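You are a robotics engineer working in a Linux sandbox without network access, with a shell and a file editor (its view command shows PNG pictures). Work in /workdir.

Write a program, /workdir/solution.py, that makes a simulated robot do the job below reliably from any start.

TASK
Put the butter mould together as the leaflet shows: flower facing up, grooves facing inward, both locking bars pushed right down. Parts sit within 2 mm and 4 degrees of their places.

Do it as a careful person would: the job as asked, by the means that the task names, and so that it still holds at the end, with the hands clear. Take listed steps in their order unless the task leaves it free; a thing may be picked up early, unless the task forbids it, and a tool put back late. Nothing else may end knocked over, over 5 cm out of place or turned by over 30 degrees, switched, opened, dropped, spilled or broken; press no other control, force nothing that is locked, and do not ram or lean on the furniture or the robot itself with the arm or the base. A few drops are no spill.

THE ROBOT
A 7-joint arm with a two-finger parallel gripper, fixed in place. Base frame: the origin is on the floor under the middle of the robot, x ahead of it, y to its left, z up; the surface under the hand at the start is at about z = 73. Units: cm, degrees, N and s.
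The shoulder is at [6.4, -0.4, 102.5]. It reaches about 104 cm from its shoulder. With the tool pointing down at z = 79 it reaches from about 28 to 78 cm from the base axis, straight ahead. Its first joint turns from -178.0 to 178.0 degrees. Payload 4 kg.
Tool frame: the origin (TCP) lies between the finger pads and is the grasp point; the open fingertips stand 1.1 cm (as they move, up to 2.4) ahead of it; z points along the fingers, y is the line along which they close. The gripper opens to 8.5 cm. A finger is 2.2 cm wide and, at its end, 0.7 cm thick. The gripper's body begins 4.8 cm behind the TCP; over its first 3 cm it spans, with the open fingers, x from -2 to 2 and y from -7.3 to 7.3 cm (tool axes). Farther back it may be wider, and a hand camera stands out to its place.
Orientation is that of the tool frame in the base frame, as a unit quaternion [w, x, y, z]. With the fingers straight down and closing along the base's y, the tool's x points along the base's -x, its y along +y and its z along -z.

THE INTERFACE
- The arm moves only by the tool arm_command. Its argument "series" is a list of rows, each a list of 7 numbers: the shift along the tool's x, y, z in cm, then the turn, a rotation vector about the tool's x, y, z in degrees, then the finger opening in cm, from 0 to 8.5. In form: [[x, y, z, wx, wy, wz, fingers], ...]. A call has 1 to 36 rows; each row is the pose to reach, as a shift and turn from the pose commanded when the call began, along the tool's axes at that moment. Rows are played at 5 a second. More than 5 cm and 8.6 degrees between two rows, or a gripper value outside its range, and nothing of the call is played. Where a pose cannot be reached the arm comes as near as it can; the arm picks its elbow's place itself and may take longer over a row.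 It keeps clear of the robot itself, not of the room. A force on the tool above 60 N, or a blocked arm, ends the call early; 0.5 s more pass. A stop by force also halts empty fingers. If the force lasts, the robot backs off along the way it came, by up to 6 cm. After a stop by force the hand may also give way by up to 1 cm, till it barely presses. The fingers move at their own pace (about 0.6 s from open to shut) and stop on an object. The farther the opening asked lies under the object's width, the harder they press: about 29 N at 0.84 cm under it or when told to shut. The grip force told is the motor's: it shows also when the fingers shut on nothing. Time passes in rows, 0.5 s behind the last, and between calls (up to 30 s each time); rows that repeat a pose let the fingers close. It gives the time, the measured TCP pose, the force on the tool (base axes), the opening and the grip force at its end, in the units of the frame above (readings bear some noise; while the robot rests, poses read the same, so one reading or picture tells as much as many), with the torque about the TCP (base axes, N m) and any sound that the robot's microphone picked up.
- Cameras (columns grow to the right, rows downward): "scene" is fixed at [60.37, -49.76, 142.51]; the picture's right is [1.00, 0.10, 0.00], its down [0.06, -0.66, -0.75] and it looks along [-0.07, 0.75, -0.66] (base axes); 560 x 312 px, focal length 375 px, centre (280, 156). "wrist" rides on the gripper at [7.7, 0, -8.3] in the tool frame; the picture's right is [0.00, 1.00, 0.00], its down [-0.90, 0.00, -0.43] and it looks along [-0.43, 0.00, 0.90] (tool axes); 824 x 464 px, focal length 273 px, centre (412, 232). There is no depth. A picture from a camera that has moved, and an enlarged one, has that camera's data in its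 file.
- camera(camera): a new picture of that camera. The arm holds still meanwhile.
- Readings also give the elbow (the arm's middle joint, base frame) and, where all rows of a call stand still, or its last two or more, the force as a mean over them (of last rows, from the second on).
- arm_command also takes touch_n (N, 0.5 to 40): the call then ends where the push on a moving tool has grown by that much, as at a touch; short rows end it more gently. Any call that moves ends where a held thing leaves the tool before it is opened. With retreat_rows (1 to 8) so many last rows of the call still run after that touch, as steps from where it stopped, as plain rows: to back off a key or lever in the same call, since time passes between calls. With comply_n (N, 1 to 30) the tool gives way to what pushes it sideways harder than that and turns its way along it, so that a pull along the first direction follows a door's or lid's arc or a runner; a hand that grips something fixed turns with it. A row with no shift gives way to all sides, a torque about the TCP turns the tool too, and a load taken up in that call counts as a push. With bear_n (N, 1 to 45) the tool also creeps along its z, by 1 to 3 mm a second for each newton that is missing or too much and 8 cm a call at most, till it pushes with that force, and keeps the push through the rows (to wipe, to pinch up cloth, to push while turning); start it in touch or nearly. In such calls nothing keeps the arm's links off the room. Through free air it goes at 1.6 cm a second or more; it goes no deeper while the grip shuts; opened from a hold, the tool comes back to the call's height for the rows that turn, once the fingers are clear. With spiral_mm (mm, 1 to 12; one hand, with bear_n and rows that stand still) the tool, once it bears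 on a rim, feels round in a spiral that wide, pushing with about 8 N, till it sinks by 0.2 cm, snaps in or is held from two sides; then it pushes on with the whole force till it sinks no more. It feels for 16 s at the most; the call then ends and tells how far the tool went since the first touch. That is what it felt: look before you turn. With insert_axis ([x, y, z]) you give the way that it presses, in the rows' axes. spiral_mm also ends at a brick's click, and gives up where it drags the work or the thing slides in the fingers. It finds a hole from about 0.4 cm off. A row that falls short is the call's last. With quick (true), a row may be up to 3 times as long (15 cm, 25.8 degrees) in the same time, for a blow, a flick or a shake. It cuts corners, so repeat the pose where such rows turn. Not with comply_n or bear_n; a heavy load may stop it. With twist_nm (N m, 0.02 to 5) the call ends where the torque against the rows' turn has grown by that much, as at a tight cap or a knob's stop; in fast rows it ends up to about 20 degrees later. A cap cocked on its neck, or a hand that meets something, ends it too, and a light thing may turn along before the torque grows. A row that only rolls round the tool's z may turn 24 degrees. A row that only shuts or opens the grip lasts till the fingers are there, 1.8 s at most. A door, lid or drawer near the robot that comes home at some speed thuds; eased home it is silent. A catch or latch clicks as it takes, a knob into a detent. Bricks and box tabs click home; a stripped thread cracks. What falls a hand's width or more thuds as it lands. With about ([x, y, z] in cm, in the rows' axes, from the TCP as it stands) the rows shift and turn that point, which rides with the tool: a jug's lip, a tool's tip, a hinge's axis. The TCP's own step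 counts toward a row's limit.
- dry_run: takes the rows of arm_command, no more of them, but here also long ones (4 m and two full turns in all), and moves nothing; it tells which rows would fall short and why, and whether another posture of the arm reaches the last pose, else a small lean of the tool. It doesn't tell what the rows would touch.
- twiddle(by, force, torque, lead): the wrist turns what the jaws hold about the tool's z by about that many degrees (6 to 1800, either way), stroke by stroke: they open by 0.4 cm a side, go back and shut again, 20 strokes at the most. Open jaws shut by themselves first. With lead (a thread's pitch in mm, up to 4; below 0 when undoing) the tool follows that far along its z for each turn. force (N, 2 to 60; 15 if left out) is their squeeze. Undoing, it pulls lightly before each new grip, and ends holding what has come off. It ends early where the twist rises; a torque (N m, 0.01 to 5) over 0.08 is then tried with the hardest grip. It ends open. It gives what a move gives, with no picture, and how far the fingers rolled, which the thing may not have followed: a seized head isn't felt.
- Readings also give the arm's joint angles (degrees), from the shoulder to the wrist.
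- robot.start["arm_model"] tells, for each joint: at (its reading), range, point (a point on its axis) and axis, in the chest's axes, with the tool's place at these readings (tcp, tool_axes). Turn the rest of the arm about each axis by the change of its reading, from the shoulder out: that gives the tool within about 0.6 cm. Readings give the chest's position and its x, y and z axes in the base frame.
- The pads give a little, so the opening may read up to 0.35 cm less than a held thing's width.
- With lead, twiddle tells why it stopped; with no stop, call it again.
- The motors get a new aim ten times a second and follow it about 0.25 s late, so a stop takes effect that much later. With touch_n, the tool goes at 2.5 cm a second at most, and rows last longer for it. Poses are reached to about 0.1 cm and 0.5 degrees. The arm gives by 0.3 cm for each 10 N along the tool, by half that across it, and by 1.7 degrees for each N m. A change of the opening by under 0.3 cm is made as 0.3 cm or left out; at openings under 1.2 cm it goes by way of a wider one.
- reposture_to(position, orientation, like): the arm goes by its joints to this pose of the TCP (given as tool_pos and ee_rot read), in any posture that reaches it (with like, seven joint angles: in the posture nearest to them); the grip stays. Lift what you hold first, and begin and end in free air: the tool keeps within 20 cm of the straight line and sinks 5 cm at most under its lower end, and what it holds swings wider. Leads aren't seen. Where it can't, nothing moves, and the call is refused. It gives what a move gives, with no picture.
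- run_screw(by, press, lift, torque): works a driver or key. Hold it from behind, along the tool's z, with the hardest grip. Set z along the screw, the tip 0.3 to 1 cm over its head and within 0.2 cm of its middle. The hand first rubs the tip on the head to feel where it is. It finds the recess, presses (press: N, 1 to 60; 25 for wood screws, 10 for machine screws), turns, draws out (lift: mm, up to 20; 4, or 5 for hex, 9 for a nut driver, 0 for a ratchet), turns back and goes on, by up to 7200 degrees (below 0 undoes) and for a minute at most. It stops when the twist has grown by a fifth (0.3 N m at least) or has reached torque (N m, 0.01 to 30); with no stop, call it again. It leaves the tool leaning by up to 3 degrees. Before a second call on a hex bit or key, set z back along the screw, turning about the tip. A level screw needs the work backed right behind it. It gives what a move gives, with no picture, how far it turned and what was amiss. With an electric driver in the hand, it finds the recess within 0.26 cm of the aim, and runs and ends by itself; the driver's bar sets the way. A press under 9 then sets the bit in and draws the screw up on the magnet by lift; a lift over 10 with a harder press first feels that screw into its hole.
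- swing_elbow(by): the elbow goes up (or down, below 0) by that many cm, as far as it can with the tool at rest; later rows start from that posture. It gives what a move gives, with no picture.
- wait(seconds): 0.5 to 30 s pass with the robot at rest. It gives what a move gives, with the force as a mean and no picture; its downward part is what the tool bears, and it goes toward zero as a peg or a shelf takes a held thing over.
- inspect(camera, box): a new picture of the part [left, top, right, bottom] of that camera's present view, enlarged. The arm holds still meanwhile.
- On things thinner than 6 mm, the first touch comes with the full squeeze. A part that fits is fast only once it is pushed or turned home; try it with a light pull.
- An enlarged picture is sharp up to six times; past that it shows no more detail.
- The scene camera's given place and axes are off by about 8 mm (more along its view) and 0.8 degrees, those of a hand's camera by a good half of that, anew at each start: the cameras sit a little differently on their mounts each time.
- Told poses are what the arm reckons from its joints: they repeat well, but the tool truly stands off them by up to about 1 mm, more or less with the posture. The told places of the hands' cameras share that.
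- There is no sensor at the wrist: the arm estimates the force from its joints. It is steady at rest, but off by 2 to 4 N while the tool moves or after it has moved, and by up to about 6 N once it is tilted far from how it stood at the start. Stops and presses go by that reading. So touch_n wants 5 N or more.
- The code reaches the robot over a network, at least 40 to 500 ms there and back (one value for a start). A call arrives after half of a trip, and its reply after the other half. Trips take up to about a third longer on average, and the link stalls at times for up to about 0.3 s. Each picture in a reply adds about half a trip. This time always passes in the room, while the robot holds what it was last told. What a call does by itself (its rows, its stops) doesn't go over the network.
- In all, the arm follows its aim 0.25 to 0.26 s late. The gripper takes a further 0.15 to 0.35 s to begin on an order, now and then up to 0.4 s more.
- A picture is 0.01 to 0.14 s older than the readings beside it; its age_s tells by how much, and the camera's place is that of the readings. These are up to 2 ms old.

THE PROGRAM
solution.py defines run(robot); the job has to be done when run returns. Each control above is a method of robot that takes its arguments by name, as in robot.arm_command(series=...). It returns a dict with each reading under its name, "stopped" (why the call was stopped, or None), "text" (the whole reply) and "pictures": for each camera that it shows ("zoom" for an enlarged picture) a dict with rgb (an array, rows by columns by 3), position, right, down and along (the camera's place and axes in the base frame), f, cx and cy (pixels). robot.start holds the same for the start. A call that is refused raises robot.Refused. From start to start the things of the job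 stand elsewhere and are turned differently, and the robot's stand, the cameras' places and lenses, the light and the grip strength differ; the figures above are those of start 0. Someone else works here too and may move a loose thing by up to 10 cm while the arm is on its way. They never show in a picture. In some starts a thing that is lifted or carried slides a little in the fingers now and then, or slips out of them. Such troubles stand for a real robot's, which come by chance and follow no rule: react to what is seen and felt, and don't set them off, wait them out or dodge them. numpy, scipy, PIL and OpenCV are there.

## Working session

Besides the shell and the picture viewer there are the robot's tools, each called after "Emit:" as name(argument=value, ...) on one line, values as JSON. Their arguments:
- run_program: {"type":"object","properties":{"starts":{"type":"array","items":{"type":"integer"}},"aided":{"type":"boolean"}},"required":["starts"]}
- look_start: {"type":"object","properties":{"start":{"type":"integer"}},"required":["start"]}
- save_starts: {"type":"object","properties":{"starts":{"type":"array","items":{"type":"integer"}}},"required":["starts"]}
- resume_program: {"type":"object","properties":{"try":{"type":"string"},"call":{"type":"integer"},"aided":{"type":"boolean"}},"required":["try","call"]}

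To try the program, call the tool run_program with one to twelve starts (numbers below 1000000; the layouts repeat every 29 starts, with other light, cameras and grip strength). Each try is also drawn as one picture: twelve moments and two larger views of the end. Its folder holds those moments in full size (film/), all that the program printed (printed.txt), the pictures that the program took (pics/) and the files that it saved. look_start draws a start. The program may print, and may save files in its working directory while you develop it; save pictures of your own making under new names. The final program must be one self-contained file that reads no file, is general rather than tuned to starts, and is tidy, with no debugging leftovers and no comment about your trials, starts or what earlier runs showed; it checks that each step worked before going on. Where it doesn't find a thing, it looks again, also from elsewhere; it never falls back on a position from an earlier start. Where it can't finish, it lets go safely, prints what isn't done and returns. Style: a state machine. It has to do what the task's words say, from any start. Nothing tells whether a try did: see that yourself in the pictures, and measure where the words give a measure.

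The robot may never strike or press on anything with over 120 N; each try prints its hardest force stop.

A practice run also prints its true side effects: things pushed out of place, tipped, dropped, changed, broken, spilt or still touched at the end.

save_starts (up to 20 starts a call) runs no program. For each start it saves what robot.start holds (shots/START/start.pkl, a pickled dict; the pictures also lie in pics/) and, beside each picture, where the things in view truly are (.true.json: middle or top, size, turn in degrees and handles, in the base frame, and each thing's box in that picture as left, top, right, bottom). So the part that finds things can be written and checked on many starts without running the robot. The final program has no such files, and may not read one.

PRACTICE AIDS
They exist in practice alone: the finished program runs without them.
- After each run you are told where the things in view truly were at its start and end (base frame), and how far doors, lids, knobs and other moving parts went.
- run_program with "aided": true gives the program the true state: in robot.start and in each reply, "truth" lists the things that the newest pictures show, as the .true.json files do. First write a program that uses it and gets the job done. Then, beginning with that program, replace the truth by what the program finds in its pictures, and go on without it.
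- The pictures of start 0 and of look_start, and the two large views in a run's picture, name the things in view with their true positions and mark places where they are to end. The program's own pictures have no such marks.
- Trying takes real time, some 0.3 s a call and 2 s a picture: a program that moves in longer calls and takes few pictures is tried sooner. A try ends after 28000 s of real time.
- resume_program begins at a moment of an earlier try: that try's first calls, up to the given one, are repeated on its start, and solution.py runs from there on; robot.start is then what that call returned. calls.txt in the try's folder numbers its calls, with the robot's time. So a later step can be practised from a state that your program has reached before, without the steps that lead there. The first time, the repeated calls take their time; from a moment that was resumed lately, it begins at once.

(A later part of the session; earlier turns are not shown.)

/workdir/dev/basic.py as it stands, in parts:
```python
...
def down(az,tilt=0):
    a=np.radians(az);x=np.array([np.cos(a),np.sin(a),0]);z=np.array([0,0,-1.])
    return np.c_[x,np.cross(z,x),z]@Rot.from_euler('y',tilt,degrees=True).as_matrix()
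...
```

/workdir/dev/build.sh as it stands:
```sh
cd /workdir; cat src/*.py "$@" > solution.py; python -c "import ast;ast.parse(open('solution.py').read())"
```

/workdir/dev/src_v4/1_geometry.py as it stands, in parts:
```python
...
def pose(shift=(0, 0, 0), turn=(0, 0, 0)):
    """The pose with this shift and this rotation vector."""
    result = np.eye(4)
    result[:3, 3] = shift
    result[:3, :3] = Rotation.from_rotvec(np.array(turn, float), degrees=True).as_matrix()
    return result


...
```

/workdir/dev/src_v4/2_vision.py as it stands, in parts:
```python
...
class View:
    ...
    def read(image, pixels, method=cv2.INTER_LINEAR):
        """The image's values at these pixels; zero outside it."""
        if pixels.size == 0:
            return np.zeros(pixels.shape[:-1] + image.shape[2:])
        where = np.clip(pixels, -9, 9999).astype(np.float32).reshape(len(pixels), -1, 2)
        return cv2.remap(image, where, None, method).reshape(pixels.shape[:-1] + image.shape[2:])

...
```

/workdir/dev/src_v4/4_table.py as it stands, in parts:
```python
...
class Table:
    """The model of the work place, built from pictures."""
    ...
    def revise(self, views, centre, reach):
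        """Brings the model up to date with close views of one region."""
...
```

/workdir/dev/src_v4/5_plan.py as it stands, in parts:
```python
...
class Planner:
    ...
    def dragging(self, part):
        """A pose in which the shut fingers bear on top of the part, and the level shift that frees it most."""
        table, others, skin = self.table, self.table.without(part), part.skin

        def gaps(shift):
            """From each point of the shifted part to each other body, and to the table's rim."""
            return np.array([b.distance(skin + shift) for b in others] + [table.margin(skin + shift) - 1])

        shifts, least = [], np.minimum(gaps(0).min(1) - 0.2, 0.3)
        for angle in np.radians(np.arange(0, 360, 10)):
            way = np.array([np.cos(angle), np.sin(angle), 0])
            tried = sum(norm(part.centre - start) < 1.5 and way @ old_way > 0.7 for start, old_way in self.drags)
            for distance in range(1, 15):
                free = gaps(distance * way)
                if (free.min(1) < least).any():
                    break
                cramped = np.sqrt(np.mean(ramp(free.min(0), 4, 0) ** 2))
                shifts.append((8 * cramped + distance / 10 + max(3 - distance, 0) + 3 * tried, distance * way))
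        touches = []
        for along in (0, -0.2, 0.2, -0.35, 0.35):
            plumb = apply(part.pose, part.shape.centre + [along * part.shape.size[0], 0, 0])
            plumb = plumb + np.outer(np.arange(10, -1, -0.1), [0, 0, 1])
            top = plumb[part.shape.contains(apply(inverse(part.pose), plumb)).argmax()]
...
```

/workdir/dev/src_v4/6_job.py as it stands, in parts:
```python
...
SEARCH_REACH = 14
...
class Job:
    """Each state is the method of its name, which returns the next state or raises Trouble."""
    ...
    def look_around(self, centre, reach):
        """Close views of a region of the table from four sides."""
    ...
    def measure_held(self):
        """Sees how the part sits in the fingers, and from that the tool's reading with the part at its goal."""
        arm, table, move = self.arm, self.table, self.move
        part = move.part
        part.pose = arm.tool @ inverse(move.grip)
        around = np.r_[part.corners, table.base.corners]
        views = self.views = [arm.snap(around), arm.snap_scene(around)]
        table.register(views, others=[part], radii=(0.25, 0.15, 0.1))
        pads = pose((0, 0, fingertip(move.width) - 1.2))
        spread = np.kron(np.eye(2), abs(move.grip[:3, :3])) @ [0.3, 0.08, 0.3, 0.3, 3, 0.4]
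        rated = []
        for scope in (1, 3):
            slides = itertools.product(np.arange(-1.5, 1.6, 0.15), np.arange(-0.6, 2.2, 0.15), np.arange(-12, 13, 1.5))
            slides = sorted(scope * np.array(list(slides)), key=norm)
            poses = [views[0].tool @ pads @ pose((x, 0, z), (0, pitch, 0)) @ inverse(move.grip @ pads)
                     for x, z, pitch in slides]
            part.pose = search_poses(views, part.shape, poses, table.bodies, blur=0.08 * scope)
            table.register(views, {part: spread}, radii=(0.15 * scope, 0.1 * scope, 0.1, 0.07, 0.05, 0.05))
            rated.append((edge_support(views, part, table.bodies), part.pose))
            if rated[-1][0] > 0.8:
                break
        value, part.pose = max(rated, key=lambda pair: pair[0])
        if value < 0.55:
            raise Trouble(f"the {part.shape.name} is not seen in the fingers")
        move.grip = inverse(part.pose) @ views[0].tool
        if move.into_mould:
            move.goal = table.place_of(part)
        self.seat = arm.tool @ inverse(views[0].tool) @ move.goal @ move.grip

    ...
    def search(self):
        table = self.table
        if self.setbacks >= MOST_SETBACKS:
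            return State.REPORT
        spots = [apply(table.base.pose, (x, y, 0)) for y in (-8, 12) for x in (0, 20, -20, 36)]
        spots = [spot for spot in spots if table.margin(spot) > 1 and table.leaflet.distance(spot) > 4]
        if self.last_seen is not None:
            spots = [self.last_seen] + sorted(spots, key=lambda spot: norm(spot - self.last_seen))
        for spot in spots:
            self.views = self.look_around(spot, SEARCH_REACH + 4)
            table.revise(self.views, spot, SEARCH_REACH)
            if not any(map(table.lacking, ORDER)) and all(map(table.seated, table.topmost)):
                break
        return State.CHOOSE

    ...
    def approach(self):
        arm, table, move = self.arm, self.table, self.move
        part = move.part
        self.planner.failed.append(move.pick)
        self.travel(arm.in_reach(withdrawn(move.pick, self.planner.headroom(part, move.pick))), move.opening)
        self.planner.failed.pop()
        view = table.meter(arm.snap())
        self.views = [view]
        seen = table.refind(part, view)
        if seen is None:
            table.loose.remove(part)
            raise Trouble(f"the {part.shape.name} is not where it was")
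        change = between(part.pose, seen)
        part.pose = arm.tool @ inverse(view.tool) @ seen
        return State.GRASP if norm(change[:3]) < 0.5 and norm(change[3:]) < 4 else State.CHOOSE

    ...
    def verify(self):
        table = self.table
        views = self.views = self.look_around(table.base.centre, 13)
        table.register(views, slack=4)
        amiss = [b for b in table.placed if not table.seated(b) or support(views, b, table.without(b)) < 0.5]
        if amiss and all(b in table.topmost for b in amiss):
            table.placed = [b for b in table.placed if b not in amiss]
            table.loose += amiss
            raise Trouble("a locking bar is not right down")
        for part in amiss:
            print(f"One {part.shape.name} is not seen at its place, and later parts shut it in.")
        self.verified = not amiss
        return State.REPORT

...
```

```bash
cd /workdir && cat dev/hooks.py dev/sum.py dev/tr.sh; ls; ls tries 2>/dev/null | tail -20
```

```text
import pickle, time
np.set_printoptions(suppress=True, precision=2, linewidth=200)
OUT = []
def say(*a):
    OUT.append(' '.join(str(x) for x in a))
    open('trace.txt', 'a').write(OUT[-1] + '\n')
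NAMES = {id(v): k for k, v in list(globals().items()) if isinstance(v, Shape)}
def pack(b):
    return None if b is None else (NAMES[id(b.shape)], b.pose.copy())
class Spy:
    def __init__(self, robot):
        self._r = robot; self.start = robot.start; self.Refused = robot.Refused; self.n = 0; self.pics = 0; self.job = None
    def __getattr__(self, k):
        if k in ('rng', 'left'): raise AttributeError(k)
        f = getattr(self._r, k)
        def g(**kw):
            r = f(**kw); self.n += 1
            if k in ('inspect', 'camera'):
                j = self.job; self.pics += 1
                pic = dict(list(r['pictures'].values())[0]); pic['rgb'] = cv2.imencode('.png', pic['rgb'])[1]
                pickle.dump(dict(pic=pic, gap=j.arm.gap, tool=j.arm.tool, elbow=j.arm.told_elbow, snap=snapshot(j), truth=r.get('truth')), open(f'v{self.n:03d}.pkl', 'wb'))
                say(f'  #{self.n} pic', kw['camera'], round(pic['f']))
            elif k != 'dry_run':
                ser = kw.get('series', [[0] * 7])
                say(f'  #{self.n} {k} n={len(ser)}', np.array(ser[-1]), {a: b for a, b in kw.items() if a not in ('series', 'insert_axis')} or '', '->', r['tool_pos'], 'F', r['contact_force'], 'gap', r['finger_gap'], 't', r['clock'], r['joint angles'] if k in ('swing_elbow', 'reposture_to') else '', (r['stopped'] or '')[:60], r.get('sound') or '')
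                open('texts.txt', 'a').write(f'#{self.n} ' + r['text'] + '\n')
            return r
        return g
def snapshot(j):
    t = j.table; m = j.move
    return dict(serror=j.arm.scene.error, mount=j.arm.camera.mount, error=j.arm.camera.error, cast=j.arm.camera.cast, height=t.height, base=pack(t.base), leaflet=pack(t.leaflet),
                loose=[pack(b) for b in t.loose], placed=[pack(b) for b in t.placed], holding=j.arm.holding, off=t.off_top and np.float16(t.off_top.data),
                opening=j.arm.opening, aim=j.arm.aim, seat=j.seat, last_seen=j.last_seen,
                move=m and dict(vars(m), part=pack(m.part)))
def restore(j, s):
    un = lambda p: None if p is None else Body(globals()[p[0]], p[1])
    t = j.table; c = j.arm.camera; j.arm.scene.error = s['serror']
    c.mount, c.error, c.cast, t.height, t.base, t.leaflet = s['mount'], s['error'], s['cast'], s['height'], un(s['base']), un(s['leaflet'])
    t.loose, t.placed = ([un(p) for p in s[k]] for k in ('loose', 'placed'))
    t.loose += [un(p) for p in s.get('rests', [])]
    if s.get('off') is not None: t.off_top = cKDTree(s['off'])
    j.arm.holding, j.arm.opening, j.arm.aim, j.seat, j.last_seen = s['holding'], s['opening'], s['aim'], s['seat'], s.get('last_seen')
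    if s['move']:
        part = un(s['move']['part'])
        part = next((b for b in t.loose + t.placed if b.shape is part.shape and np.allclose(b.pose, part.pose)), part)
        j.move = Move(**dict(dict(into_mould=True), **dict(s['move'], part=part)))
def rel(j, b):
    return between(j.table.base.pose, b.pose)
def tell(b): return f'{b.shape.name} {b.centre} yaw {bearing(b.pose[:3, 0]):.0f} up {b.pose[2, :3]}'
def wrap_state(name):
    f = getattr(Job, name)
    def g(self, *a):
        t = time.process_time()
        pickle.dump(dict(snapshot(self), state=name), open(f's{self.robot.n:03d}_{name}.pkl', 'wb'))
        say(name.upper(), self.move.part.shape.name if self.move else '')
        before = {b: b.pose for b in self.table.loose + self.table.placed}
        try:
            r = f(self, *a)
        except (Trouble, self.robot.Refused) as e:
            say('!' + str(e)); raise
        finally:
            if name in ('check', 'verify'):
                for b in self.table.placed[-1 if name == 'check' else 0:] or self.table.loose[-1:]: say('  sits', b.shape.name, between(self.table.place_of(b), b.pose), 'sup', round(support(self.views, b, self.table.without(b)), 2))
        if name == 'calibrate': say('  base', as_vector(self.table.base.pose), 'H', as_vector(self.arm.camera.error))
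        if name in ('calibrate', 'search'):
            for b in self.table.loose:
                if b not in before or norm(between(before[b], b.pose)[:3]) > 0.3: say('  found', tell(b), 'sup', round(support(self.views, b, self.table.without(b)), 2) if name == 'search' else '')
        if name == 'choose' and r is State.APPROACH: say('  ' + ('fit' if self.move.into_mould else 'shift'), self.move.part.shape.name, 'lean', round(norm(lean_and_azimuth(self.move.pick)[0])), round(norm(lean_and_azimuth(self.move.goal @ self.move.grip)[0])), 'w', self.move.width, 'open', self.move.opening, 'goal', between(self.table.base.pose, self.move.goal), 'rolls', round(self.arm.roll(self.move.pick)), round(self.arm.roll(self.move.goal @ self.move.grip)))
        if name == 'approach': say('  seen', between(before[self.move.part], self.move.part.pose))
        if name in ('align', 'lower') and self.arm.holding: say('  off seat', between(self.seat @ inverse(self.move.grip), self.arm.tool @ inverse(self.move.grip)))
        if time.process_time() - t > 5: say('  cpu', round(time.process_time() - t, 1))
        return r
    setattr(Job, name, g)
for _s in State:
    if hasattr(Job, _s.name.lower()): wrap_state(_s.name.lower())
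_mh = Job.measure_held
def mh(self, *a, **k):
    g = self.move.grip; r = _mh(self, *a, **k)
    say('  held change', between(inverse(g), inverse(self.move.grip)), 'sup', [round(support([v], self.move.part, self.table.bodies), 2) for v in self.views], 'drifts', *[as_vector(v.drift) for v in self.views])
    return r
Job.measure_held = mh
def print(*a):
    if 'Not done' in str(a[0]) or 'together' in str(a[0]) or 'Error' in str(a[0]) or 'not seen at' in str(a[0]): __import__('builtins').print(*a)
RESUME = None
def experiment(job):
    job.run(job.first)
def run(robot):
    import glob
    spy = Spy(robot)
    if RESUME:
        folder = glob.glob('/workdir/runs/' + RESUME[0])[0]
        spy.start = pickle.load(open(folder + '/start.pkl', 'rb'))
    job = spy.job = Job(spy); job.first = State.UNTWIST
    pickle.dump(spy.start, open('start.pkl', 'wb'))
    if RESUME:
        snap = pickle.load(open(glob.glob(f'{folder}/s{RESUME[1]}*.pkl')[0], 'rb'))
        restore(job, snap); spy.n = int(RESUME[1][:3])
        job.arm._note(spy.wait(seconds=0.5)); job.first = State[snap['state'].upper().replace('INSERT', 'LOWER')]
    try:
        experiment(job)
    except Exception:
        import traceback; say(traceback.format_exc()); print(OUT[-1][-300:])
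import sys,re,glob
for pat in sys.argv[1:]:
  for r in sorted(glob.glob(f'/workdir/runs/{pat}*')):
    L=open(r+'/trace.txt').read().split('\n');out=[]
    for l in L:
        m=re.match(r'^([A-Z_]+) ',l)
        if m:
            s=m.group(1)
            if s=='LOWER': out.append('L')
            elif s in('SEARCH','RECOVER','VERIFY','DRAG'): out.append(s[:3].lower())
        m=re.match(r'^  (fit|shift) (...).* lean (\d+) (\d+)',l)
        if m: out.append('|'+('~' if m.group(1)=='shift' else '')+m.group(2)+(f'{m.group(3)}/{m.group(4)}' if int(m.group(3))+int(m.group(4))>8 else ''))
        if 'spiral' in l: out.append('@')
        if 'held change' in l:
            v=[float(x) for x in l[l.index('[')+1:l.index(']')].split()]
            if max(map(abs,v[:3]))>.3 or max(map(abs,v[3:]))>1.5: out.append(f'({v[0]:.1f},{v[2]:.1f},{v[4]:.0f})')
        if l.startswith('!') and not (out and out[-1][:4]=='[FOR' and 'slipped' in l): out.append('['+('FORCED' if 'FORCED' in l else l[1:60].replace('the ',''))+']')
        if l.startswith('Traceback'): out.append('CRASH')
    print(r.split('/')[-1],' '.join(out))
#!/bin/bash
# usage: tr.sh run from-regex [lines]
grep -v ' pic \|^  File\|^    ' /workdir/runs/$1/trace.txt | sed -n "/$2/,\$p" | sed "s/arm_command //; s/  */ /g; s/\[ /[/g; s/ \]/]/g; s/-0\. /0 /g; s/ 0\. / 0 /g; s/drifts.*//" | cut -c1-230 | head -${3:-60}
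dev
pics
runs
shots
solution.py
src
start0
```

```bash
cd /workdir && python dev/sum.py 023 && bash dev/tr.sh 023_start4 DRAG 60; cat dev/t_x.py; ls runs/023_start4 | head -30
```

```text
023_start0 |flo L |lon L |lon L |end L |end L |loc L |loc L ver
023_start1 |flo [flower block is not where it was] rec sea |flo [part slipped out of fingers] rec sea |flo L |lon [FORCED] rec sea |~lon31/45 L sea |lon58/32 (0.0,-0.6,-0) L |lon L |end L |end L |loc (0.1,-0.9,-1) L |loc24/24 L ver
023_start11 |flo [flower block is not where it was] rec sea |flo [FORCED] rec sea |flo L |lon L |lon L |end [FORCED] rec sea |end L |end L |loc L |loc [FORCED] rec sea ver
023_start14 |flo L |lon L @ |lon L |end L |end L |loc [FORCED] (0.1,-0.9,9) L |loc (-0.1,0.2,2) [FORCED] rec sea ver
023_start15 |flo [FORCED] rec sea |flo L |lon L |lon L |end L |end L |loc [FORCED] rec sea |loc L ver
023_start18 |flo [FORCED] rec sea |flo11/0 L |lon L |lon L |end L |end8/8 L |loc L |loc [FORCED] rec sea ver
023_start20 |flo [FORCED] rec sea |flo L |lon L |lon8/8 L |end L |end L |loc L |loc10/8 [FORCED] rec sea ver
023_start22 |flo [FORCED] rec sea |lon L |lon L |end [FORCED] rec sea |~end60/30 L sea |end L |end8/8 L |loc (-0.0,0.1,2) [FORCED] rec sea |loc [FORCED] rec sea |loc L ver
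023_start25 |flo [flower block is not where it was] rec sea |flo L |lon L |lon L |end L |end8/8 L |loc L |loc [FORCED] rec sea ver
023_start4 |flo [flower block is not where it was] rec sea |flo [FORCED] rec sea |flo L |lon [FORCED] rec sea dra sea dra sea dra sea dra sea dra sea dra sea dra sea dra sea dra sea dra sea dra sea
DRAG 
 #77 n=13 [3.83 -0.76 25.14 19.97 4.75 4.26 0.] -> [67.25, 37.64, 81.27] F [-1.8, 0.8, 1.0] gap 0.0 t 206.8 
 #78 n=5 [-0.35 0.61 1.91 -0.05 -0.03 -0.08 0.] {'touch_n': 8} -> [67.2, 37.59, 79.28] F [0.0, 1.7, 2.1] gap 0.0 t 208.8 
 #79 n=12 [-0.43 0.74 2.35 0 0 0 0.] {'touch_n': 6} -> [67.32, 37.63, 78.48] F [1.8, 2.5, 3.1] gap 0.0 t 210.9 stopped in row 7: the force on the tool changed by as much a 
 #80 n=8 [-1.08 -2.72 0.66 0 0 0 0.] {'bear_n': 8} -> [65.18, 39.72, 78.47] F [2.9, 0.3, 8.2] gap 0.0 t 213.2 
 #81 n=6 [0.52 -0.88 -2.82 0 0 0 0.] -> [64.94, 39.75, 80.92] F [-0.8, 1.5, 1.2] gap 0.0 t 215.2 
SEARCH 
 #82 n=14 [-3.63 -16.28 -21.86 -32.54 3.03 -23.94 8.5] -> [53.65, 43.8, 105.75] F [0.2, -0.3, 0.2] gap 8.52 t 218.8 
 #84 n=10 [-11.42 7.31 2.17 15.84 17.72 24.46 8.5] -> [52.91, 30.23, 103.79] F [-0.6, -0.2, 1.9] gap 8.52 t 222.0 
 #86 n=9 [11.13 6.83 3.9 8.88 -22.81 15.35 8.5] -> [66.31, 30.33, 106.01] F [0.0, -0.7, 1.6] gap 8.52 t 225.4 
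 #88 n=9 [-1.82 -9.49 3.54 -17.76 -0.48 -18.37 8.5] -> [61.44, 39.43, 105.45] F [-1.8, 0.4, 1.2] gap 8.52 t 228.4 
 found long board [65.49 39.9 74.8] yaw 135 up [0. 0.95 -0.32] sup 0.97
 cpu 10.3
CHOOSE 
DRAG 
 #90 n=13 [-0.67 1. 24.7 -0.87 -10.13 36.18 0.] -> [65.53, 39.91, 81.07] F [-0.4, 1.1, 2.3] gap 0.0 t 244.5 
 #91 n=5 [-0.01 0 1.64 0.05 0 0.09 0.] {'touch_n': 8} -> [65.55, 39.89, 79.41] F [-1.3, 0.9, 0.3] gap 0.0 t 246.4 
 #92 n=12 [0. 0 2.5 0 0 0. 0.] {'touch_n': 6} -> [65.57, 39.94, 78.33] F [-0.6, -0.2, 2.3] gap 0.0 t 248.7 stopped in row 8: the force on the tool changed by as much a 
 #93 n=8 [-2.3 -1.93 0 0 0 0. 0.] {'bear_n': 8} -> [63.34, 42.1, 78.32] F [2.3, 3.2, 7.3] gap 0.0 t 251.1 
 #94 n=6 [0.02 -0.02 -3. 0 0 0 0.] -> [63.27, 41.89, 80.67] F [-0.8, 1.5, 0.9] gap 0.0 t 253.1 
SEARCH 
 #95 n=17 [-11.17 -3.27 -25.09 -12.97 19.97 -51.46 8.5] -> [52.07, 45.15, 105.76] F [0.9, -0.6, 1.4] gap 8.52 t 257.3 
 #97 n=10 [-11.71 7.01 2.17 15.36 18.44 23.71 8.5] -> [51.23, 31.45, 103.73] F [-0.1, 0.7, 3.6] gap 8.52 t 260.6 
 #99 n=10 [11.56 7.39 4.1 9.43 -23.75 16.39 8.5] -> [65.35, 31.93, 106.21] F [0.4, 0.9, 0.8] gap 8.52 t 264.0 
 #101 n=9 [-2.25 -9.35 3.63 -17.59 0.36 -18.32 8.5] -> [59.91, 40.56, 105.51] F [0.8, -0.1, 2.5] gap 8.52 t 267.0 
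CHOOSE 
DRAG 
 #103 n=13 [-0.73 0.11 24.57 -1.39 -9.98 37.64 0.] -> [63.24, 41.94, 81.12] F [-0.1, 1.5, 0.1] gap 0.0 t 275.0 
 #104 n=5 [-0.02 -0.01 1.68 -0.05 0 0. 0.] {'touch_n': 8} -> [63.15, 41.97, 79.44] F [0.7, 0.2, 0.9] gap 0.0 t 276.8 
 #105 n=12 [0. 0 2.5 0 0 0. 0.] {'touch_n': 6} -> [63.24, 42.0, 78.38] F [1.3, 0.9, 1.7] gap 0.0 t 279.1 stopped in row 8: the force on the tool changed by as much a 
 #106 n=12 [-3.83 -3.21 0 0 0 0. 0.] {'bear_n': 8} -> [59.46, 45.44, 78.42] F [3.7, 3.3, 8.3] gap 0.0 t 282.3 
 #107 n=6 [0.01 -0.02 -3. 0 0 0 0.] -> [59.37, 45.22, 80.77] F [-0.3, 1.3, 0.6] gap 0.0 t 284.3 
SEARCH 
 #108 n=17 [-10.82 -3.12 -25.11 -12.98 19.07 -55.85 8.5] -> [48.48, 48.33, 105.9] F [-0.6, 0.2, 1.3] gap 8.47 t 288.5 
 #110 n=10 [-12.38 6.22 2.25 14.22 20.1 22.56 8.5] -> [47.77, 34.46, 103.7] F [0.4, -0.3, 4.8] gap 8.47 t 291.7 
 #112 n=10 [11.07 8.41 4.06 10.96 -23.24 18.46 8.5] -> [62.01, 35.18, 106.14] F [-1.2, 2.0, 2.8] gap 8.47 t 295.1 
 #114 n=9 [-1.48 -9.25 3.64 -17.32 -1.11 -17.87 8.5] -> [56.79, 43.72, 105.51] F [-0.1, 0.7, 1.3] gap 8.47 t 298.1 
CHOOSE 
DRAG 
 #116 n=13 [-0.77 0.03 24.44 -2.2 -8.9 40.97 0.] -> [59.37, 45.32, 81.24] F [0.2, 0.7, 1.3] gap 0.0 t 305.6 
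 #117 n=5 [0. -0.01 1.75 0.09 -0.05 0 0.] {'touch_n': 8} -> [59.32, 45.27, 79.5] F [-0.7, 0.1, -0.5] gap 0.0 t 307.5 
 #118 n=12 [0. 0 2.5 0 0 0. 0.] {'touch_n': 6} -> [59.36, 45.31, 78.48] F [-0.5, 0.4, 2.1] gap 0.0 t 309.7 stopped in row 7: the force on the tool changed by as much a 
 #119 n=8 [1.93 2.3 0 0 0 0. 0.] {'bear_n': 8} -> [61.6, 43.0, 78.51] F [1.2, 2.2, 8.6] gap 0.0 t 312.0 
 #120 n=6 [0.02 -0.01 -3. 0 0 0 0.] -> [61.32, 43.03, 80.81] F [0.1, 0.8, 1.9] gap 0.0 t 314.0 
SEARCH 
 #121 n=17 [-11.08 -3.23 -24.96 -12.99 19.84 -53.36 8.5] -> [50.27, 46.29, 105.82] F [1.2, -0.7, 1.8] gap 8.47 t 318.2 
 #123 n=10 [-12.01 6.65 2.2 14.89 19.13 23.41 8.5] -> [49.47, 32.53, 103.69] F [1.0, 0.0, 3.4] gap 8.47 t 321.5 
 #125 n=10 [11.6 7.85 4.18 10.06 -24.03 17.23 8.5] -> [63.85, 33.15, 106.24] F [-0.6, 2.3, 2.2] gap 8.47 t 324.9 
 #127 n=9 [-1.9 -9.36 3.68 -17.66 -0.21 -18.08 8.5] -> [58.51, 41.87, 105.5] F [0.5, 0.5, 2.6] gap 8.47 t 327.9 
CHOOSE 
DRAG 
 #129 n=13 [-0.87 0.21 24.3 -1.58 -9.09 39.08 0.] -> [61.33, 43.05, 81.39] F [1.2, 1.5, 0.6] gap 0.0 t 335.6 
 #130 n=5 [-0.01 0 1.81 0.09 -0.05 0.05 0.] {'touch_n': 8} -> [61.35, 43.04, 79.49] F [-0.5, 1.9, 1.3] gap 0.0 t 337.5 
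 #131 n=12 [0. 0 2.5 0 0 0. 0.] {'touch_n': 6} -> [61.42, 43.11, 78.51] F [0.2, 1.2, 1.2] gap 0.0 t 339.8 stopped in row 8: the force on the tool changed by as much a 
 #132 n=8 [-1.93 -2.3 0 0 0 0. 0.] {'bear_n': 8} -> [59.58, 45.5, 78.4] F [0.9, 0.5, 6.8] gap 0.0 t 342.2 
 #133 n=6 [0.02 -0.01 -3. 0 0 0 0.] -> [59.45, 45.36, 80.73] F [-0.8, 1.8, 1.8] gap 0.0 t 344.2 
SEARCH 
 #134 n=17 [-10.81 -3. -25.19 -12.62 19.1 -55.75 8.5] -> [48.59, 48.3, 105.92] F [-1.0, -0.2, 1.2] gap 8.47 t 348.4 
 #136 n=10 [-12.27 6.15 2.19 13.92 20. 22.21 8.5] -> [47.8, 34.6, 103.69] F [0.4, -0.3, 3.1] gap 8.47 t 351.6 
 #138 n=10 [11.07 8.41 4.07 10.93 -23.3 18.35 8.5] -> [62.1, 35.29, 106.1] F [-0.1, 1.3, 1.5] gap 8.47 t 354.9 
exec(open('/workdir/dev/lib.py').read())
for a in sys.argv[1:]:
    name,n=a.split(':'); j=load(name,n); t=j.table; P=j.planner
    b=t.next_parts()[0]; o=[]; t0=time.time()
    for _ in range(7):
            mv=P.fitting([b]) or P.shifting(b)
            if mv:
                o.append(('fit' if mv.into_mould else 'shift')+f"{norm(lean_and_azimuth(mv.pick)[0]):.0f}/{norm(lean_and_azimuth(mv.goal@mv.grip)[0]):.0f} w{mv.width:.1f}"+(f' sk{mv.skew}' if mv.skew else '')+f' p{insecurity(b.shape,mv.grip,mv.width):.1f}'); b.pose=mv.goal
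                if mv.into_mould: break
            else:
                try: tool,sh=P.dragging(b)
                except Trouble: o.append('STUCK');break
                o.append(f'drag{sh@t.base.pose[:3,:3]}'); b.pose=pose(sh)@b.pose
    print(a,' > '.join(o),round(time.time()-t0))
calls.txt
film
film.png
pics
printed.txt
s000_calibrate.pkl
s000_orient.pkl
s000_untwist.pkl
s014_approach.pkl
s014_choose.pkl
s017_recover.pkl
s018_search.pkl
s018_untwist.pkl
s026_approach.pkl
s026_choose.pkl
s028_grasp.pkl
s031_carry.pkl
s033_recover.pkl
s034_search.pkl
s034_untwist.pkl
s042_approach.pkl
s042_choose.pkl
s044_grasp.pkl
s047_carry.pkl
s048_align.pkl
s055_lower.pkl
s056_release.pkl
s058_check.pkl
s060_approach.pkl
s060_choose.pkl
```

View /workdir/runs/023_start4/film.png

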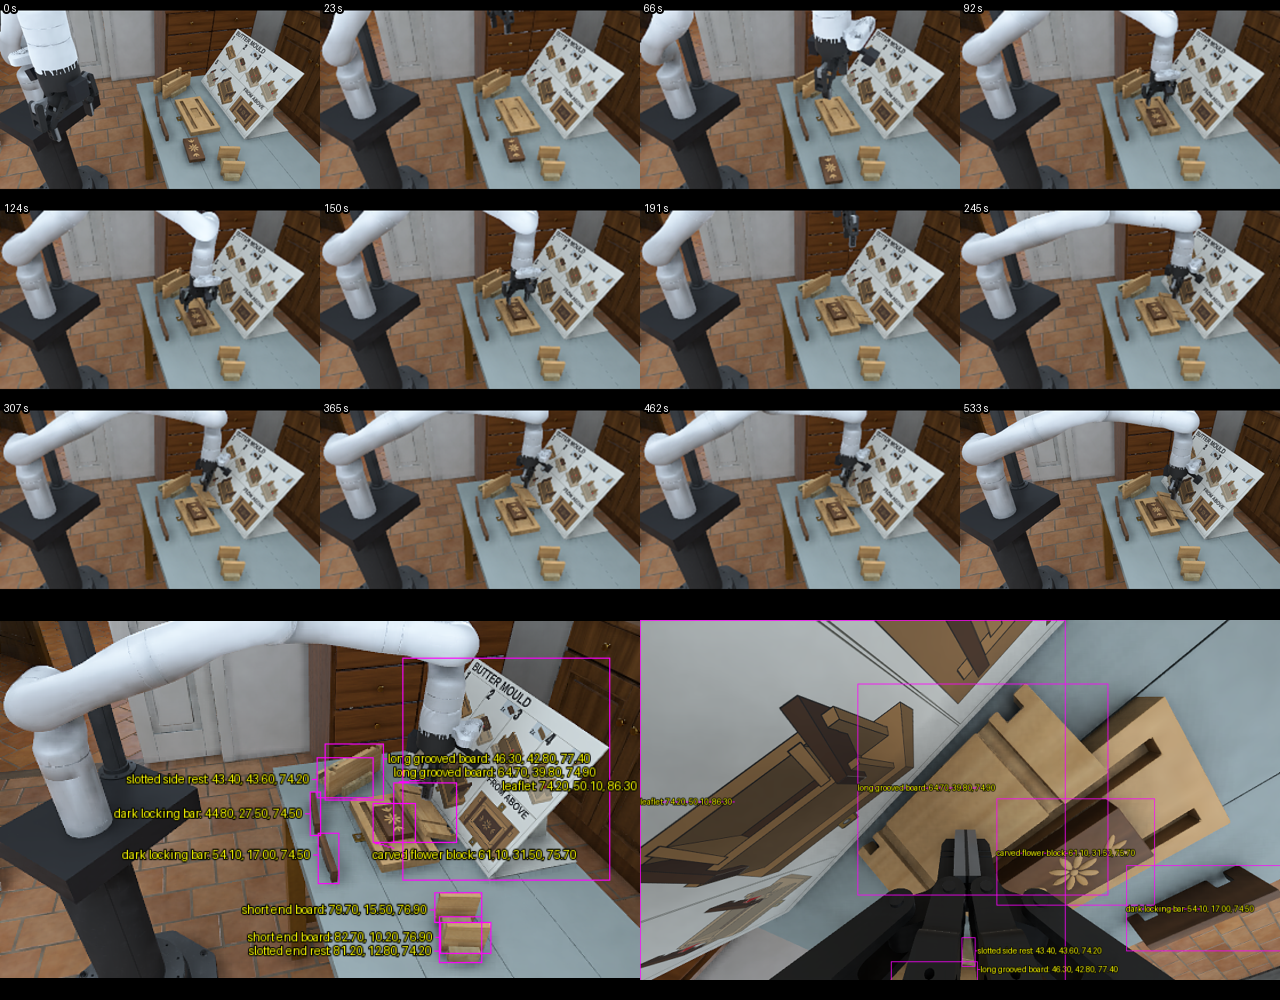

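```bash
cd /workdir && cat dev/lib.py dev/x_drop.py dev/cfg.py; ls runs/023_start4 | grep choose; ls runs/023_start4/pics | tail -5
```

```text
import glob,pickle,json,time,sys,os
exec(''.join(open(f).read() for f in sorted(glob.glob('/workdir/src/*.py'))))
np.set_printoptions(suppress=True,precision=2,linewidth=200)
def draw(view,bodies,W=None,tag='',r=14):
    a=np.clip(np.exp(view.image)-20,0,255).astype(np.uint8)[...,::-1].copy()
    cs,_=cv2.findContours((view.clear<.5).astype(np.uint8),cv2.RETR_LIST,cv2.CHAIN_APPROX_NONE);cv2.drawContours(a,cs,-1,(255,0,0),1)
    for b in bodies:
        s=view.shows(apply(b.pose,b.shape.points),bodies)
        for q in view.project(apply(b.pose,rounded_edges(b,view.pose[:3,3])[s]))[0]: cv2.circle(a,tuple((q*16).astype(int).tolist()),r,(0,255,0),-1,cv2.LINE_AA,4)
    W=W or 824
    if W:a=cv2.resize(a,(W,int(W*464/824)),interpolation=cv2.INTER_AREA)
    cv2.putText(a,tag,(3,14),0,.5,(0,255,255),1)
    return a
def sheet(L,cols,fn='/workdir/dev/a.png'):
    L=list(L)
    while len(L)%cols:L.append(L[0]*0)
    cv2.imwrite(fn,np.vstack([np.hstack(L[i:i+cols]) for i in range(0,len(L),cols)]))
_h=open('/workdir/dev/hooks.py').read()
exec(_h[_h.index('def restore'):_h.index('def rel(')])
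class Fake:
    Refused=Exception
    def __init__(s,run): s.start=pickle.load(open(run+'/start.pkl','rb'));s.run=run;s.n=0
    def inspect(s,**k):
        d=pickle.load(open(f'{s.run}/v{s.n:03d}.pkl','rb'));s.n+=1;s.job.arm.gap=d['gap'];s.job.arm.tool=d['tool'];s.job.arm.told_elbow=d['elbow']
        if d['pic']['rgb'].ndim<3: d['pic']['rgb']=cv2.imdecode(d['pic']['rgb'],1)
        return dict(pictures=dict(zoom=d['pic']))
def load(run,n):
    run=sorted(glob.glob(f'/workdir/runs/{run}*'))[0]
    r=Fake(run);j=r.job=Job(r)
    f=glob.glob(f'{run}/v{n:03d}.pkl') if isinstance(n,int) else glob.glob(f'{run}/s{n}*.pkl')
    d=pickle.load(open(f[0],'rb'))
    if 'pic' in d:
        restore(j,d['snap']);r.n=n;j.arm.gap=d['gap'];j.arm.tool=d['tool'];j.truth=d['truth']
    else:
        restore(j,d);j.arm.tool=j.arm.aim;j.arm.gap=j.arm.opening;j.arm.last_joint=j.arm.roll(j.arm.tool)
    s=j.arm.snap
    def snap(*a,**k):
        j.view=s(*a,**k);return j.view
    j.arm.snap=snap
    return j

def tell(b): return f'{b.shape.name} {b.centre} yaw {bearing(b.pose[:3, 0]):.0f} up {b.pose[2, :3]}'
def view_at(j,n):
    j.robot.n=n
    d=pickle.load(open(f'{j.robot.run}/v{n:03d}.pkl','rb')); j.truth=d['truth']
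    wrist=norm(np.array(d['pic']['position'])-d['tool'][:3,3])<15
    return j.arm.snap() if wrist else j.arm.snap_scene()
def calls(run,state):
    return [int(os.path.basename(f)[1:4]) for f in sorted(glob.glob(f'{run}/s*_{state}.pkl'))]
def pics_after(run,n,k):
    return [m for m in sorted(int(os.path.basename(f)[1:4]) for f in glob.glob(f'{run}/v*.pkl')) if m>n][:k]

_grasp = Job.grasp
def grasp_(self):
    spy = self.robot; shape = self.move.part.shape
    if not hasattr(spy, 'rng'): spy.rng = np.random.default_rng(int(spy.start['pictures']['scene']['rgb'].sum()) + SEED); spy.count = {}
    k = (shape, len(self.table.placed)); first = k not in spy.count; spy.count[k] = 1
    spy.left = int(spy.rng.integers(3, 32)) if first and self.move.into_mould and spy.rng.random() < CHANCE[NAMES[id(shape)]] else None
    return _grasp(self)
Job.grasp = grasp_
def arm_command(self, **kw):
    real = Spy.__getattr__(self, 'arm_command'); arm = self.job.arm
    left = self.__dict__.get('left')
    if left is None or not arm.holding or kw.get('touch_n') == 6: 
        if kw.get('touch_n') == 6: self.left = None
        return real(**kw)
    S = kw['series']
    if left >= len(S) - 2:
        self.left = max(left - (len(S) - 2), 0); return real(**kw)
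    self.left = None; wide = min(arm.gap + 1.0, 8.5)
    tail = (S + S[-1:] * 2)[left:left + 3]
    real(series=(S[:left] + [r[:6] + [wide] for r in tail + tail[-1:] * 2])[:36])
    r = dict(real(series=[[0] * 6 + [arm.opening]] * 5)); say('!FORCED at row', left, 'of', len(S))
    r['stopped'] = None if r['finger_gap'] > arm.opening + 0.3 and False else 'the held thing left the tool; the commanded pose is now the measured one'
    return r
Spy.arm_command = arm_command
SEED = 3; CHANCE = dict(FLOWER=0.8, LONG=0.25, SHORT=0.25, BAR=0.6)
s014_choose.pkl
s026_choose.pkl
s042_choose.pkl
s060_choose.pkl
s076_choose.pkl
s089_choose.pkl
s102_choose.pkl
s115_choose.pkl
s128_choose.pkl
s141_choose.pkl
s154_choose.pkl
s167_choose.pkl
s180_choose.pkl
s193_choose.pkl
s207_choose.pkl
239_zoom.png
241_zoom.json
241_zoom.png
243_zoom.json
243_zoom.png
```

```bash
cd /workdir && export OMP_NUM_THREADS=1 OPENBLAS_NUM_THREADS=1 && python dev/sum.py 021 022 | grep -v "^[0-9_a-z]* |flo[0-9/]* L |lon[0-9/]* L |lon[0-9/]* L |end[0-9/]* L |end[0-9/]* L |loc[0-9/]* L |loc[0-9/]* L ver$"; python dev/t_x.py 023_start4:076_choose
python - <<'E'
p='/workdir/src/5_plan.py';s=open(p).read()
s=s.replace("""        for angle in np.radians(np.arange(0, 360, 10)):
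            way = np.array([np.cos(angle), np.sin(angle), 0])
            tried""","""        face = part.pose[:3, abs(part.pose[2, :3]).argmax()]
        for angle in np.radians(np.arange(0, 360, 10)):
            way = np.array([np.cos(angle), np.sin(angle), 0])
            climb = [0, 0, np.clip(-(way @ face) / face[2], 0, 0.6)]  # a leaning part rides up on its support
            tried""")
s=s.replace("free = gaps(distance * way)\n","free = gaps(distance * (way + climb))\n")
open(p,'w').write(s)
E
python dev/t_x.py 023_start4:076_choose 023_start4:089_choose
```

```text
021_start21 |flo L @ |lon L |lon L |end L |end L |loc L |loc L ver
021_start43 |flo L |lon L |lon L |end L |end (-0.1,-0.4,0) L |loc [part slipped out of fingers] rec sea |~loc45/45 L sea |loc58/32 (-1.3,-0.1,5) L |loc L ver
021_start52 |flo L |lon (-0.0,-0.3,0) L |lon L @ |end L |end L |loc L |loc L ver
021_start54 |flo L |lon (-0.0,-0.6,0) L |lon L |end L |end8/8 L |loc (-0.0,-0.3,-0) L |loc L ver
021_start55 |flo L |lon L (0.2,0.0,-2) @ |lon L (-0.2,0.0,3) @ |end L |end L |loc L |loc L ver
022_start32 |flo L @ |lon L |lon L |end L |end L |loc L |loc L ver
022_start34 |flo L |lon L @ |lon L @ |end L |end L |loc L |loc L ver
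022_start36 |flo [part slipped out of fingers] rec sea |flo L |lon L |lon L |end8/8 (0.0,-0.6,-0) L |end16/16 L |loc L |loc L ver
022_start38 |flo L |lon L |lon L |end8/8 L |end16/16 L |loc [part slipped out of fingers] rec sea |~loc45/45 L sea |loc58/32 L |loc L ver
022_start39 |flo [flower block is not where it was] rec sea |flo L |lon L |lon L |end (-0.0,-0.6,0) L |end L |loc L |loc [part slipped out of fingers] rec sea |loc L ver
022_start41 |flo L |lon L |lon L |end L |end L |loc L |loc11/0 (-0.0,-0.0,-2) (-0.0,0.2,2) L ver
022_start42 |flo33/32 L |lon L |lon L |end (0.1,0.1,-2) (-0.1,-0.0,2) L |end L |loc L |loc L ver
022_start49 |flo L @ |lon L |lon8/8 L |end L |end L |loc L |loc10/8 L ver
022_start50 |flo L |lon L |lon L @ |end L |end L |loc L |loc L ver
022_start53 |flo (-0.0,-0.6,0) L |lon L |lon (-0.0,-0.3,0) L |end L |end8/8 (0.0,-0.6,-0) L |loc L |loc L ver
022_start56 |flo L |lon L |lon [part slipped out of fingers] rec sea |lon L |end8/8 L |end32/32 L |loc [part slipped out of fingers] rec sea |~loc45/45 (-0.4,0.0,-0) L sea |loc50/40 L |loc L ver
023_start4:076_choose drag[-2.99 -0.26 -0.  ] > drag[-2.99 -0.26 -0.  ] > drag[-4.98 -0.44 -0.01] > drag[ 2.99 -0.26  0.  ] > drag[-2.99 -0.26 -0.  ] > drag[-0.82  0.57 -0.  ] > drag[ 2.99 -0.26  0.  ] 9
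023_start4:076_choose drag[13.95 -1.22  0.02] > drag[-2.9  -0.78 -0.  ] > drag[2.99 0.26 0.  ] > drag[-1.64  1.15 -0.  ] > drag[ 2.99 -0.26  0.  ] > drag[ 0.26 -0.97  0.  ] > drag[-2.99 -0.26 -0.  ] 7
023_start4:089_choose drag[-7.73 -2.07 -0.01] > drag[2.72 1.27 0.  ] > drag[-2.9  -0.78 -0.  ] > drag[-1.64  1.15 -0.  ] > drag[ 2.46 -1.72  0.  ] > drag[-0.17  1.99 -0.  ] > drag[ 2.46 -1.72  0.  ] 10
```

```bash
cd /workdir && sed -n 74,80p runs/023_start4/calls.txt | cut -c1-150; echo "RESUME = ('023_start4', '076')" > dev/res.py; bash dev/build.sh dev/hooks.py dev/res.py; tail -2 solution.py
```

```text
74 188.3 s inspect
75 191.1 s arm_command
76 191.4 s inspect
77 206.8 s arm_command
78 208.8 s arm_command
79 210.9 s arm_command
80 213.2 s arm_command
        import traceback; say(traceback.format_exc()); print(OUT[-1][-300:])
RESUME = ('023_start4', '076')
```

Emit:
resume_program(try="023_start4", call=76, aided=true)

```text
start 4: the program ran to its end; ended at 1034 s after 321 calls; force stops 0; side effects: none; picture: runs/024_start4/film.png
truly, at the start (base frame, cm): carved flower block middle [68.3, 13.3, 74.1], turned -51.0 degrees; long grooved board middle [40.5, 44.4, 77.4], turned -105.0 degrees; short end board middle [79.7, 15.5, 76.9], turned -61.0 degrees; dark locking bar middle [44.8, 27.5, 74.5], turned 37.0 degrees; long grooved board middle [46.3, 42.8, 77.4], turned 75.0 degrees; short end board middle [82.7, 10.2, 76.9], turned -61.0 degrees; dark locking bar middle [54.1, 17.0, 74.5], turned 44.0 degrees; gold cone disc middle [84.0, -9.0, 76.0], turned -45.0 degrees
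truly, at the end (base frame, cm): carved flower block middle [61.2, 31.5, 75.7], turned -45.0 degrees; long grooved board middle [63.7, 33.9, 77.8], turned 135.0 degrees; short end board middle [57.4, 35.3, 78.3], turned -45.0 degrees; dark locking bar middle [55.9, 36.7, 80.9], turned 135.0 degrees; long grooved board middle [58.7, 29.0, 77.8], turned -45.0 degrees; short end board middle [65.0, 27.6, 78.3], turned -45.0 degrees; dark locking bar middle [66.4, 26.2, 80.9], turned 135.0 degrees; leaflet middle [74.3, 50.2, 86.3], turned -44.0 degrees; slotted side rest middle [43.4, 43.6, 74.2], turned -15.0 degrees; slotted end rest middle [81.3, 12.4, 74.2], turned -60.0 degrees
The butter mould is put together.
```

```bash
cd /workdir && python dev/sum.py 024; grep -E "found|  fit|  shift|^!" runs/024_start4/trace.txt | cut -c1-170
```

```text
024_start4 dra sea dra sea dra sea dra sea dra sea dra sea |~lon39/60 [part slipped out of fingers] rec sea dra sea |~lon36/60 L sea |lon58/32 [arm stopped on its way: fell short] rec [long board is not seen in fingers] rec sea |lon L |lon L @ |end8/8 (0.0,-0.4,-1) L |end16/16 (0.3,-1.0,-3) L |loc [locking bar is not where it was] rec sea |~loc45/45 (-0.1,-0.0,0) L sea |loc50/40 (-0.5,0.1,3) L |loc L ver
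  found long board [75.81 28.23 74.9 ] yaw 126 up [ 0.    0.93 -0.36] sup 0.98
  found long board [75.59 25.93 75.07] yaw 112 up [ 0.    0.91 -0.42] sup 0.99
  found long board [73.45 24.69 75.31] yaw 97 up [ 0.14  0.98 -0.11] sup 0.99
  found long board [72.9  27.2  75.67] yaw 97 up [ 0.17  0.98 -0.13] sup 1.0
  found end board [79.63 15.05 76.83] yaw 31 up [-0.  0.  1.] sup 0.96
  found long board [72.64 25.36 75.47] yaw 98 up [ 0.15  0.98 -0.12] sup 1.0
  shift long board lean 39 60 w 7.2 open 8.5 goal [  24.47   -9.93    9.01 -119.35   15.72  119.21] rolls -87 35
!the part slipped out of the fingers
  found end board [82.73  9.89 76.81] yaw 31 up [-0.  0.  1.] sup 1.0
  found rest [81.16 12.46 74.18] yaw 29 up [ 0.01 -0.07  1.  ] sup 0.87
  found long board [81.05 20.73 74.9 ] yaw -174 up [-0.    0.93 -0.37] sup 0.99
  found long board [81.08 20.87 74.89] yaw -174 up [-0.    0.93 -0.36] sup 0.99
  shift long board lean 36 60 w 7.2 open 8.5 goal [ 18.92  -5.52   9.    58.06 -75.76  58.17] rolls -17 82
  fit long board lean 58 32 w 1.4 open 3.4 goal [ 0.  -3.5  1.2  0.   0.   0. ] rolls 34 -59
!the arm stopped on its way: fell short
!the long board is not seen in the fingers
  found long board [76.06  2.31 76.52] yaw 120 up [-0. -0.  1.] sup 1.0
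  fit long board lean 0 0 w 1.4 open 3.4 goal [ 0.  -3.5  1.2  0.   0.   0. ] rolls 28 -74
  fit long board lean 0 0 w 1.4 open 3.4 goal [  0.    3.5   1.2  -0.   -0.  180. ] rolls -62 -76
  fit end board lean 8 8 w 1.0 open 3.0 goal [-5.44  0.    2.2  -0.    0.   89.69] rolls 20 11
  fit end board lean 16 16 w 1.0 open 3.0 goal [ 5.49  0.02  2.2  -0.    0.   89.83] rolls 26 23
  fit locking bar lean 0 0 w 1.2 open 3.2 goal [ -7.33   0.02   6.4   -0.    -0.   -90.02] rolls -66 9
!the locking bar is not where it was
  found locking bar [57.4   9.7  73.61] yaw 121 up [ 0.   -1.    0.03] sup 1.0
  shift locking bar lean 45 45 w 3.0 open 5.0 goal [ 25.44  -9.39   5.63 -11.79 -89.51 -11.76] rolls 85 35
  fit locking bar lean 50 40 w 1.2 open 3.2 goal [  7.43   0.01   6.4    0.     0.   -89.96] rolls -90 -149
  fit locking bar lean 1 0 w 1.2 open 3.2 goal [ -7.35  -0.01   6.4    0.     0.   -89.84] rolls -89 9
```

```bash
cd /workdir && cp -r src dev/src_v5 && python - <<'E'
import re
def sub(p,a,b,n=1):
    s=open(p).read(); assert s.count(a)>=1,(p,a); 
    if n: assert s.count(a)==n,(p,a,s.count(a))
    open(p,'w').write(s.replace(a,b))
g,v,a,t,pl,j=[f'/workdir/src/{n}.py' for n in('1_geometry','2_vision','3_arm','4_table','5_plan','6_job')]
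s=open(g).read()
open(g,'w').write('''"""Puts the butter mould together in the leaflet's order.

The flower block goes into the base's pocket, the long boards into its slots with their grooves inward,
the end boards into those grooves, and the locking bars into the notches, where they are pressed down.

All things are found by fitting box models of them to the camera pictures, and the base serves as the
gauge for both cameras. Each part is looked at before it is taken, again in the fingers over its place,
and once more after it has been let go. A part that has moved, fallen or does not sit right is searched
for, stood up if need be, and put in anew. The state machine is the class Job, at the end of the file.
"""

'''+s)
sub(j,"views = self.views = [","views = [",2)
sub(j,"views = self.views = self.look","views = self.look")
sub(j,"        self.views = [view]\n","")
sub(j,"""            self.views = self.look_around(spot, SEARCH_REACH + 4)
            table.revise(self.views, spot, SEARCH_REACH)
""","""            table.revise(self.look_around(spot, SEARCH_REACH + 4), spot, SEARCH_REACH)
""")
h='/workdir/dev/hooks.py'
sub(h,"_mh = Job.measure_held","""_reg = Table.register
def reg(self, views, *a, **k):
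    Job.views = views; return _reg(self, views, *a, **k)
Table.register = reg
_mh = Job.measure_held""")
E
grep -n "self.views" src/*; awk 'length>120{print FILENAME":"FNR": "length": "$0}' src/*.py; python -m pyflakes --version 2>/dev/null; python -m flake8 --version 2>/dev/null; python -m pycodestyle --version 2>/dev/null
```

```text
src/4_table.py:262: 121:         return [b for b in parts if not any(o.centre[2] > b.centre[2] and b.distance(o.skin).min() < 0.3 for o in parts)]
src/5_plan.py:225: 122:                           if self.lowest(stance @ pair[1].grip) - 0.1 > apply(stance, pair[1].part.shape.skin)[:, 2].min()
```

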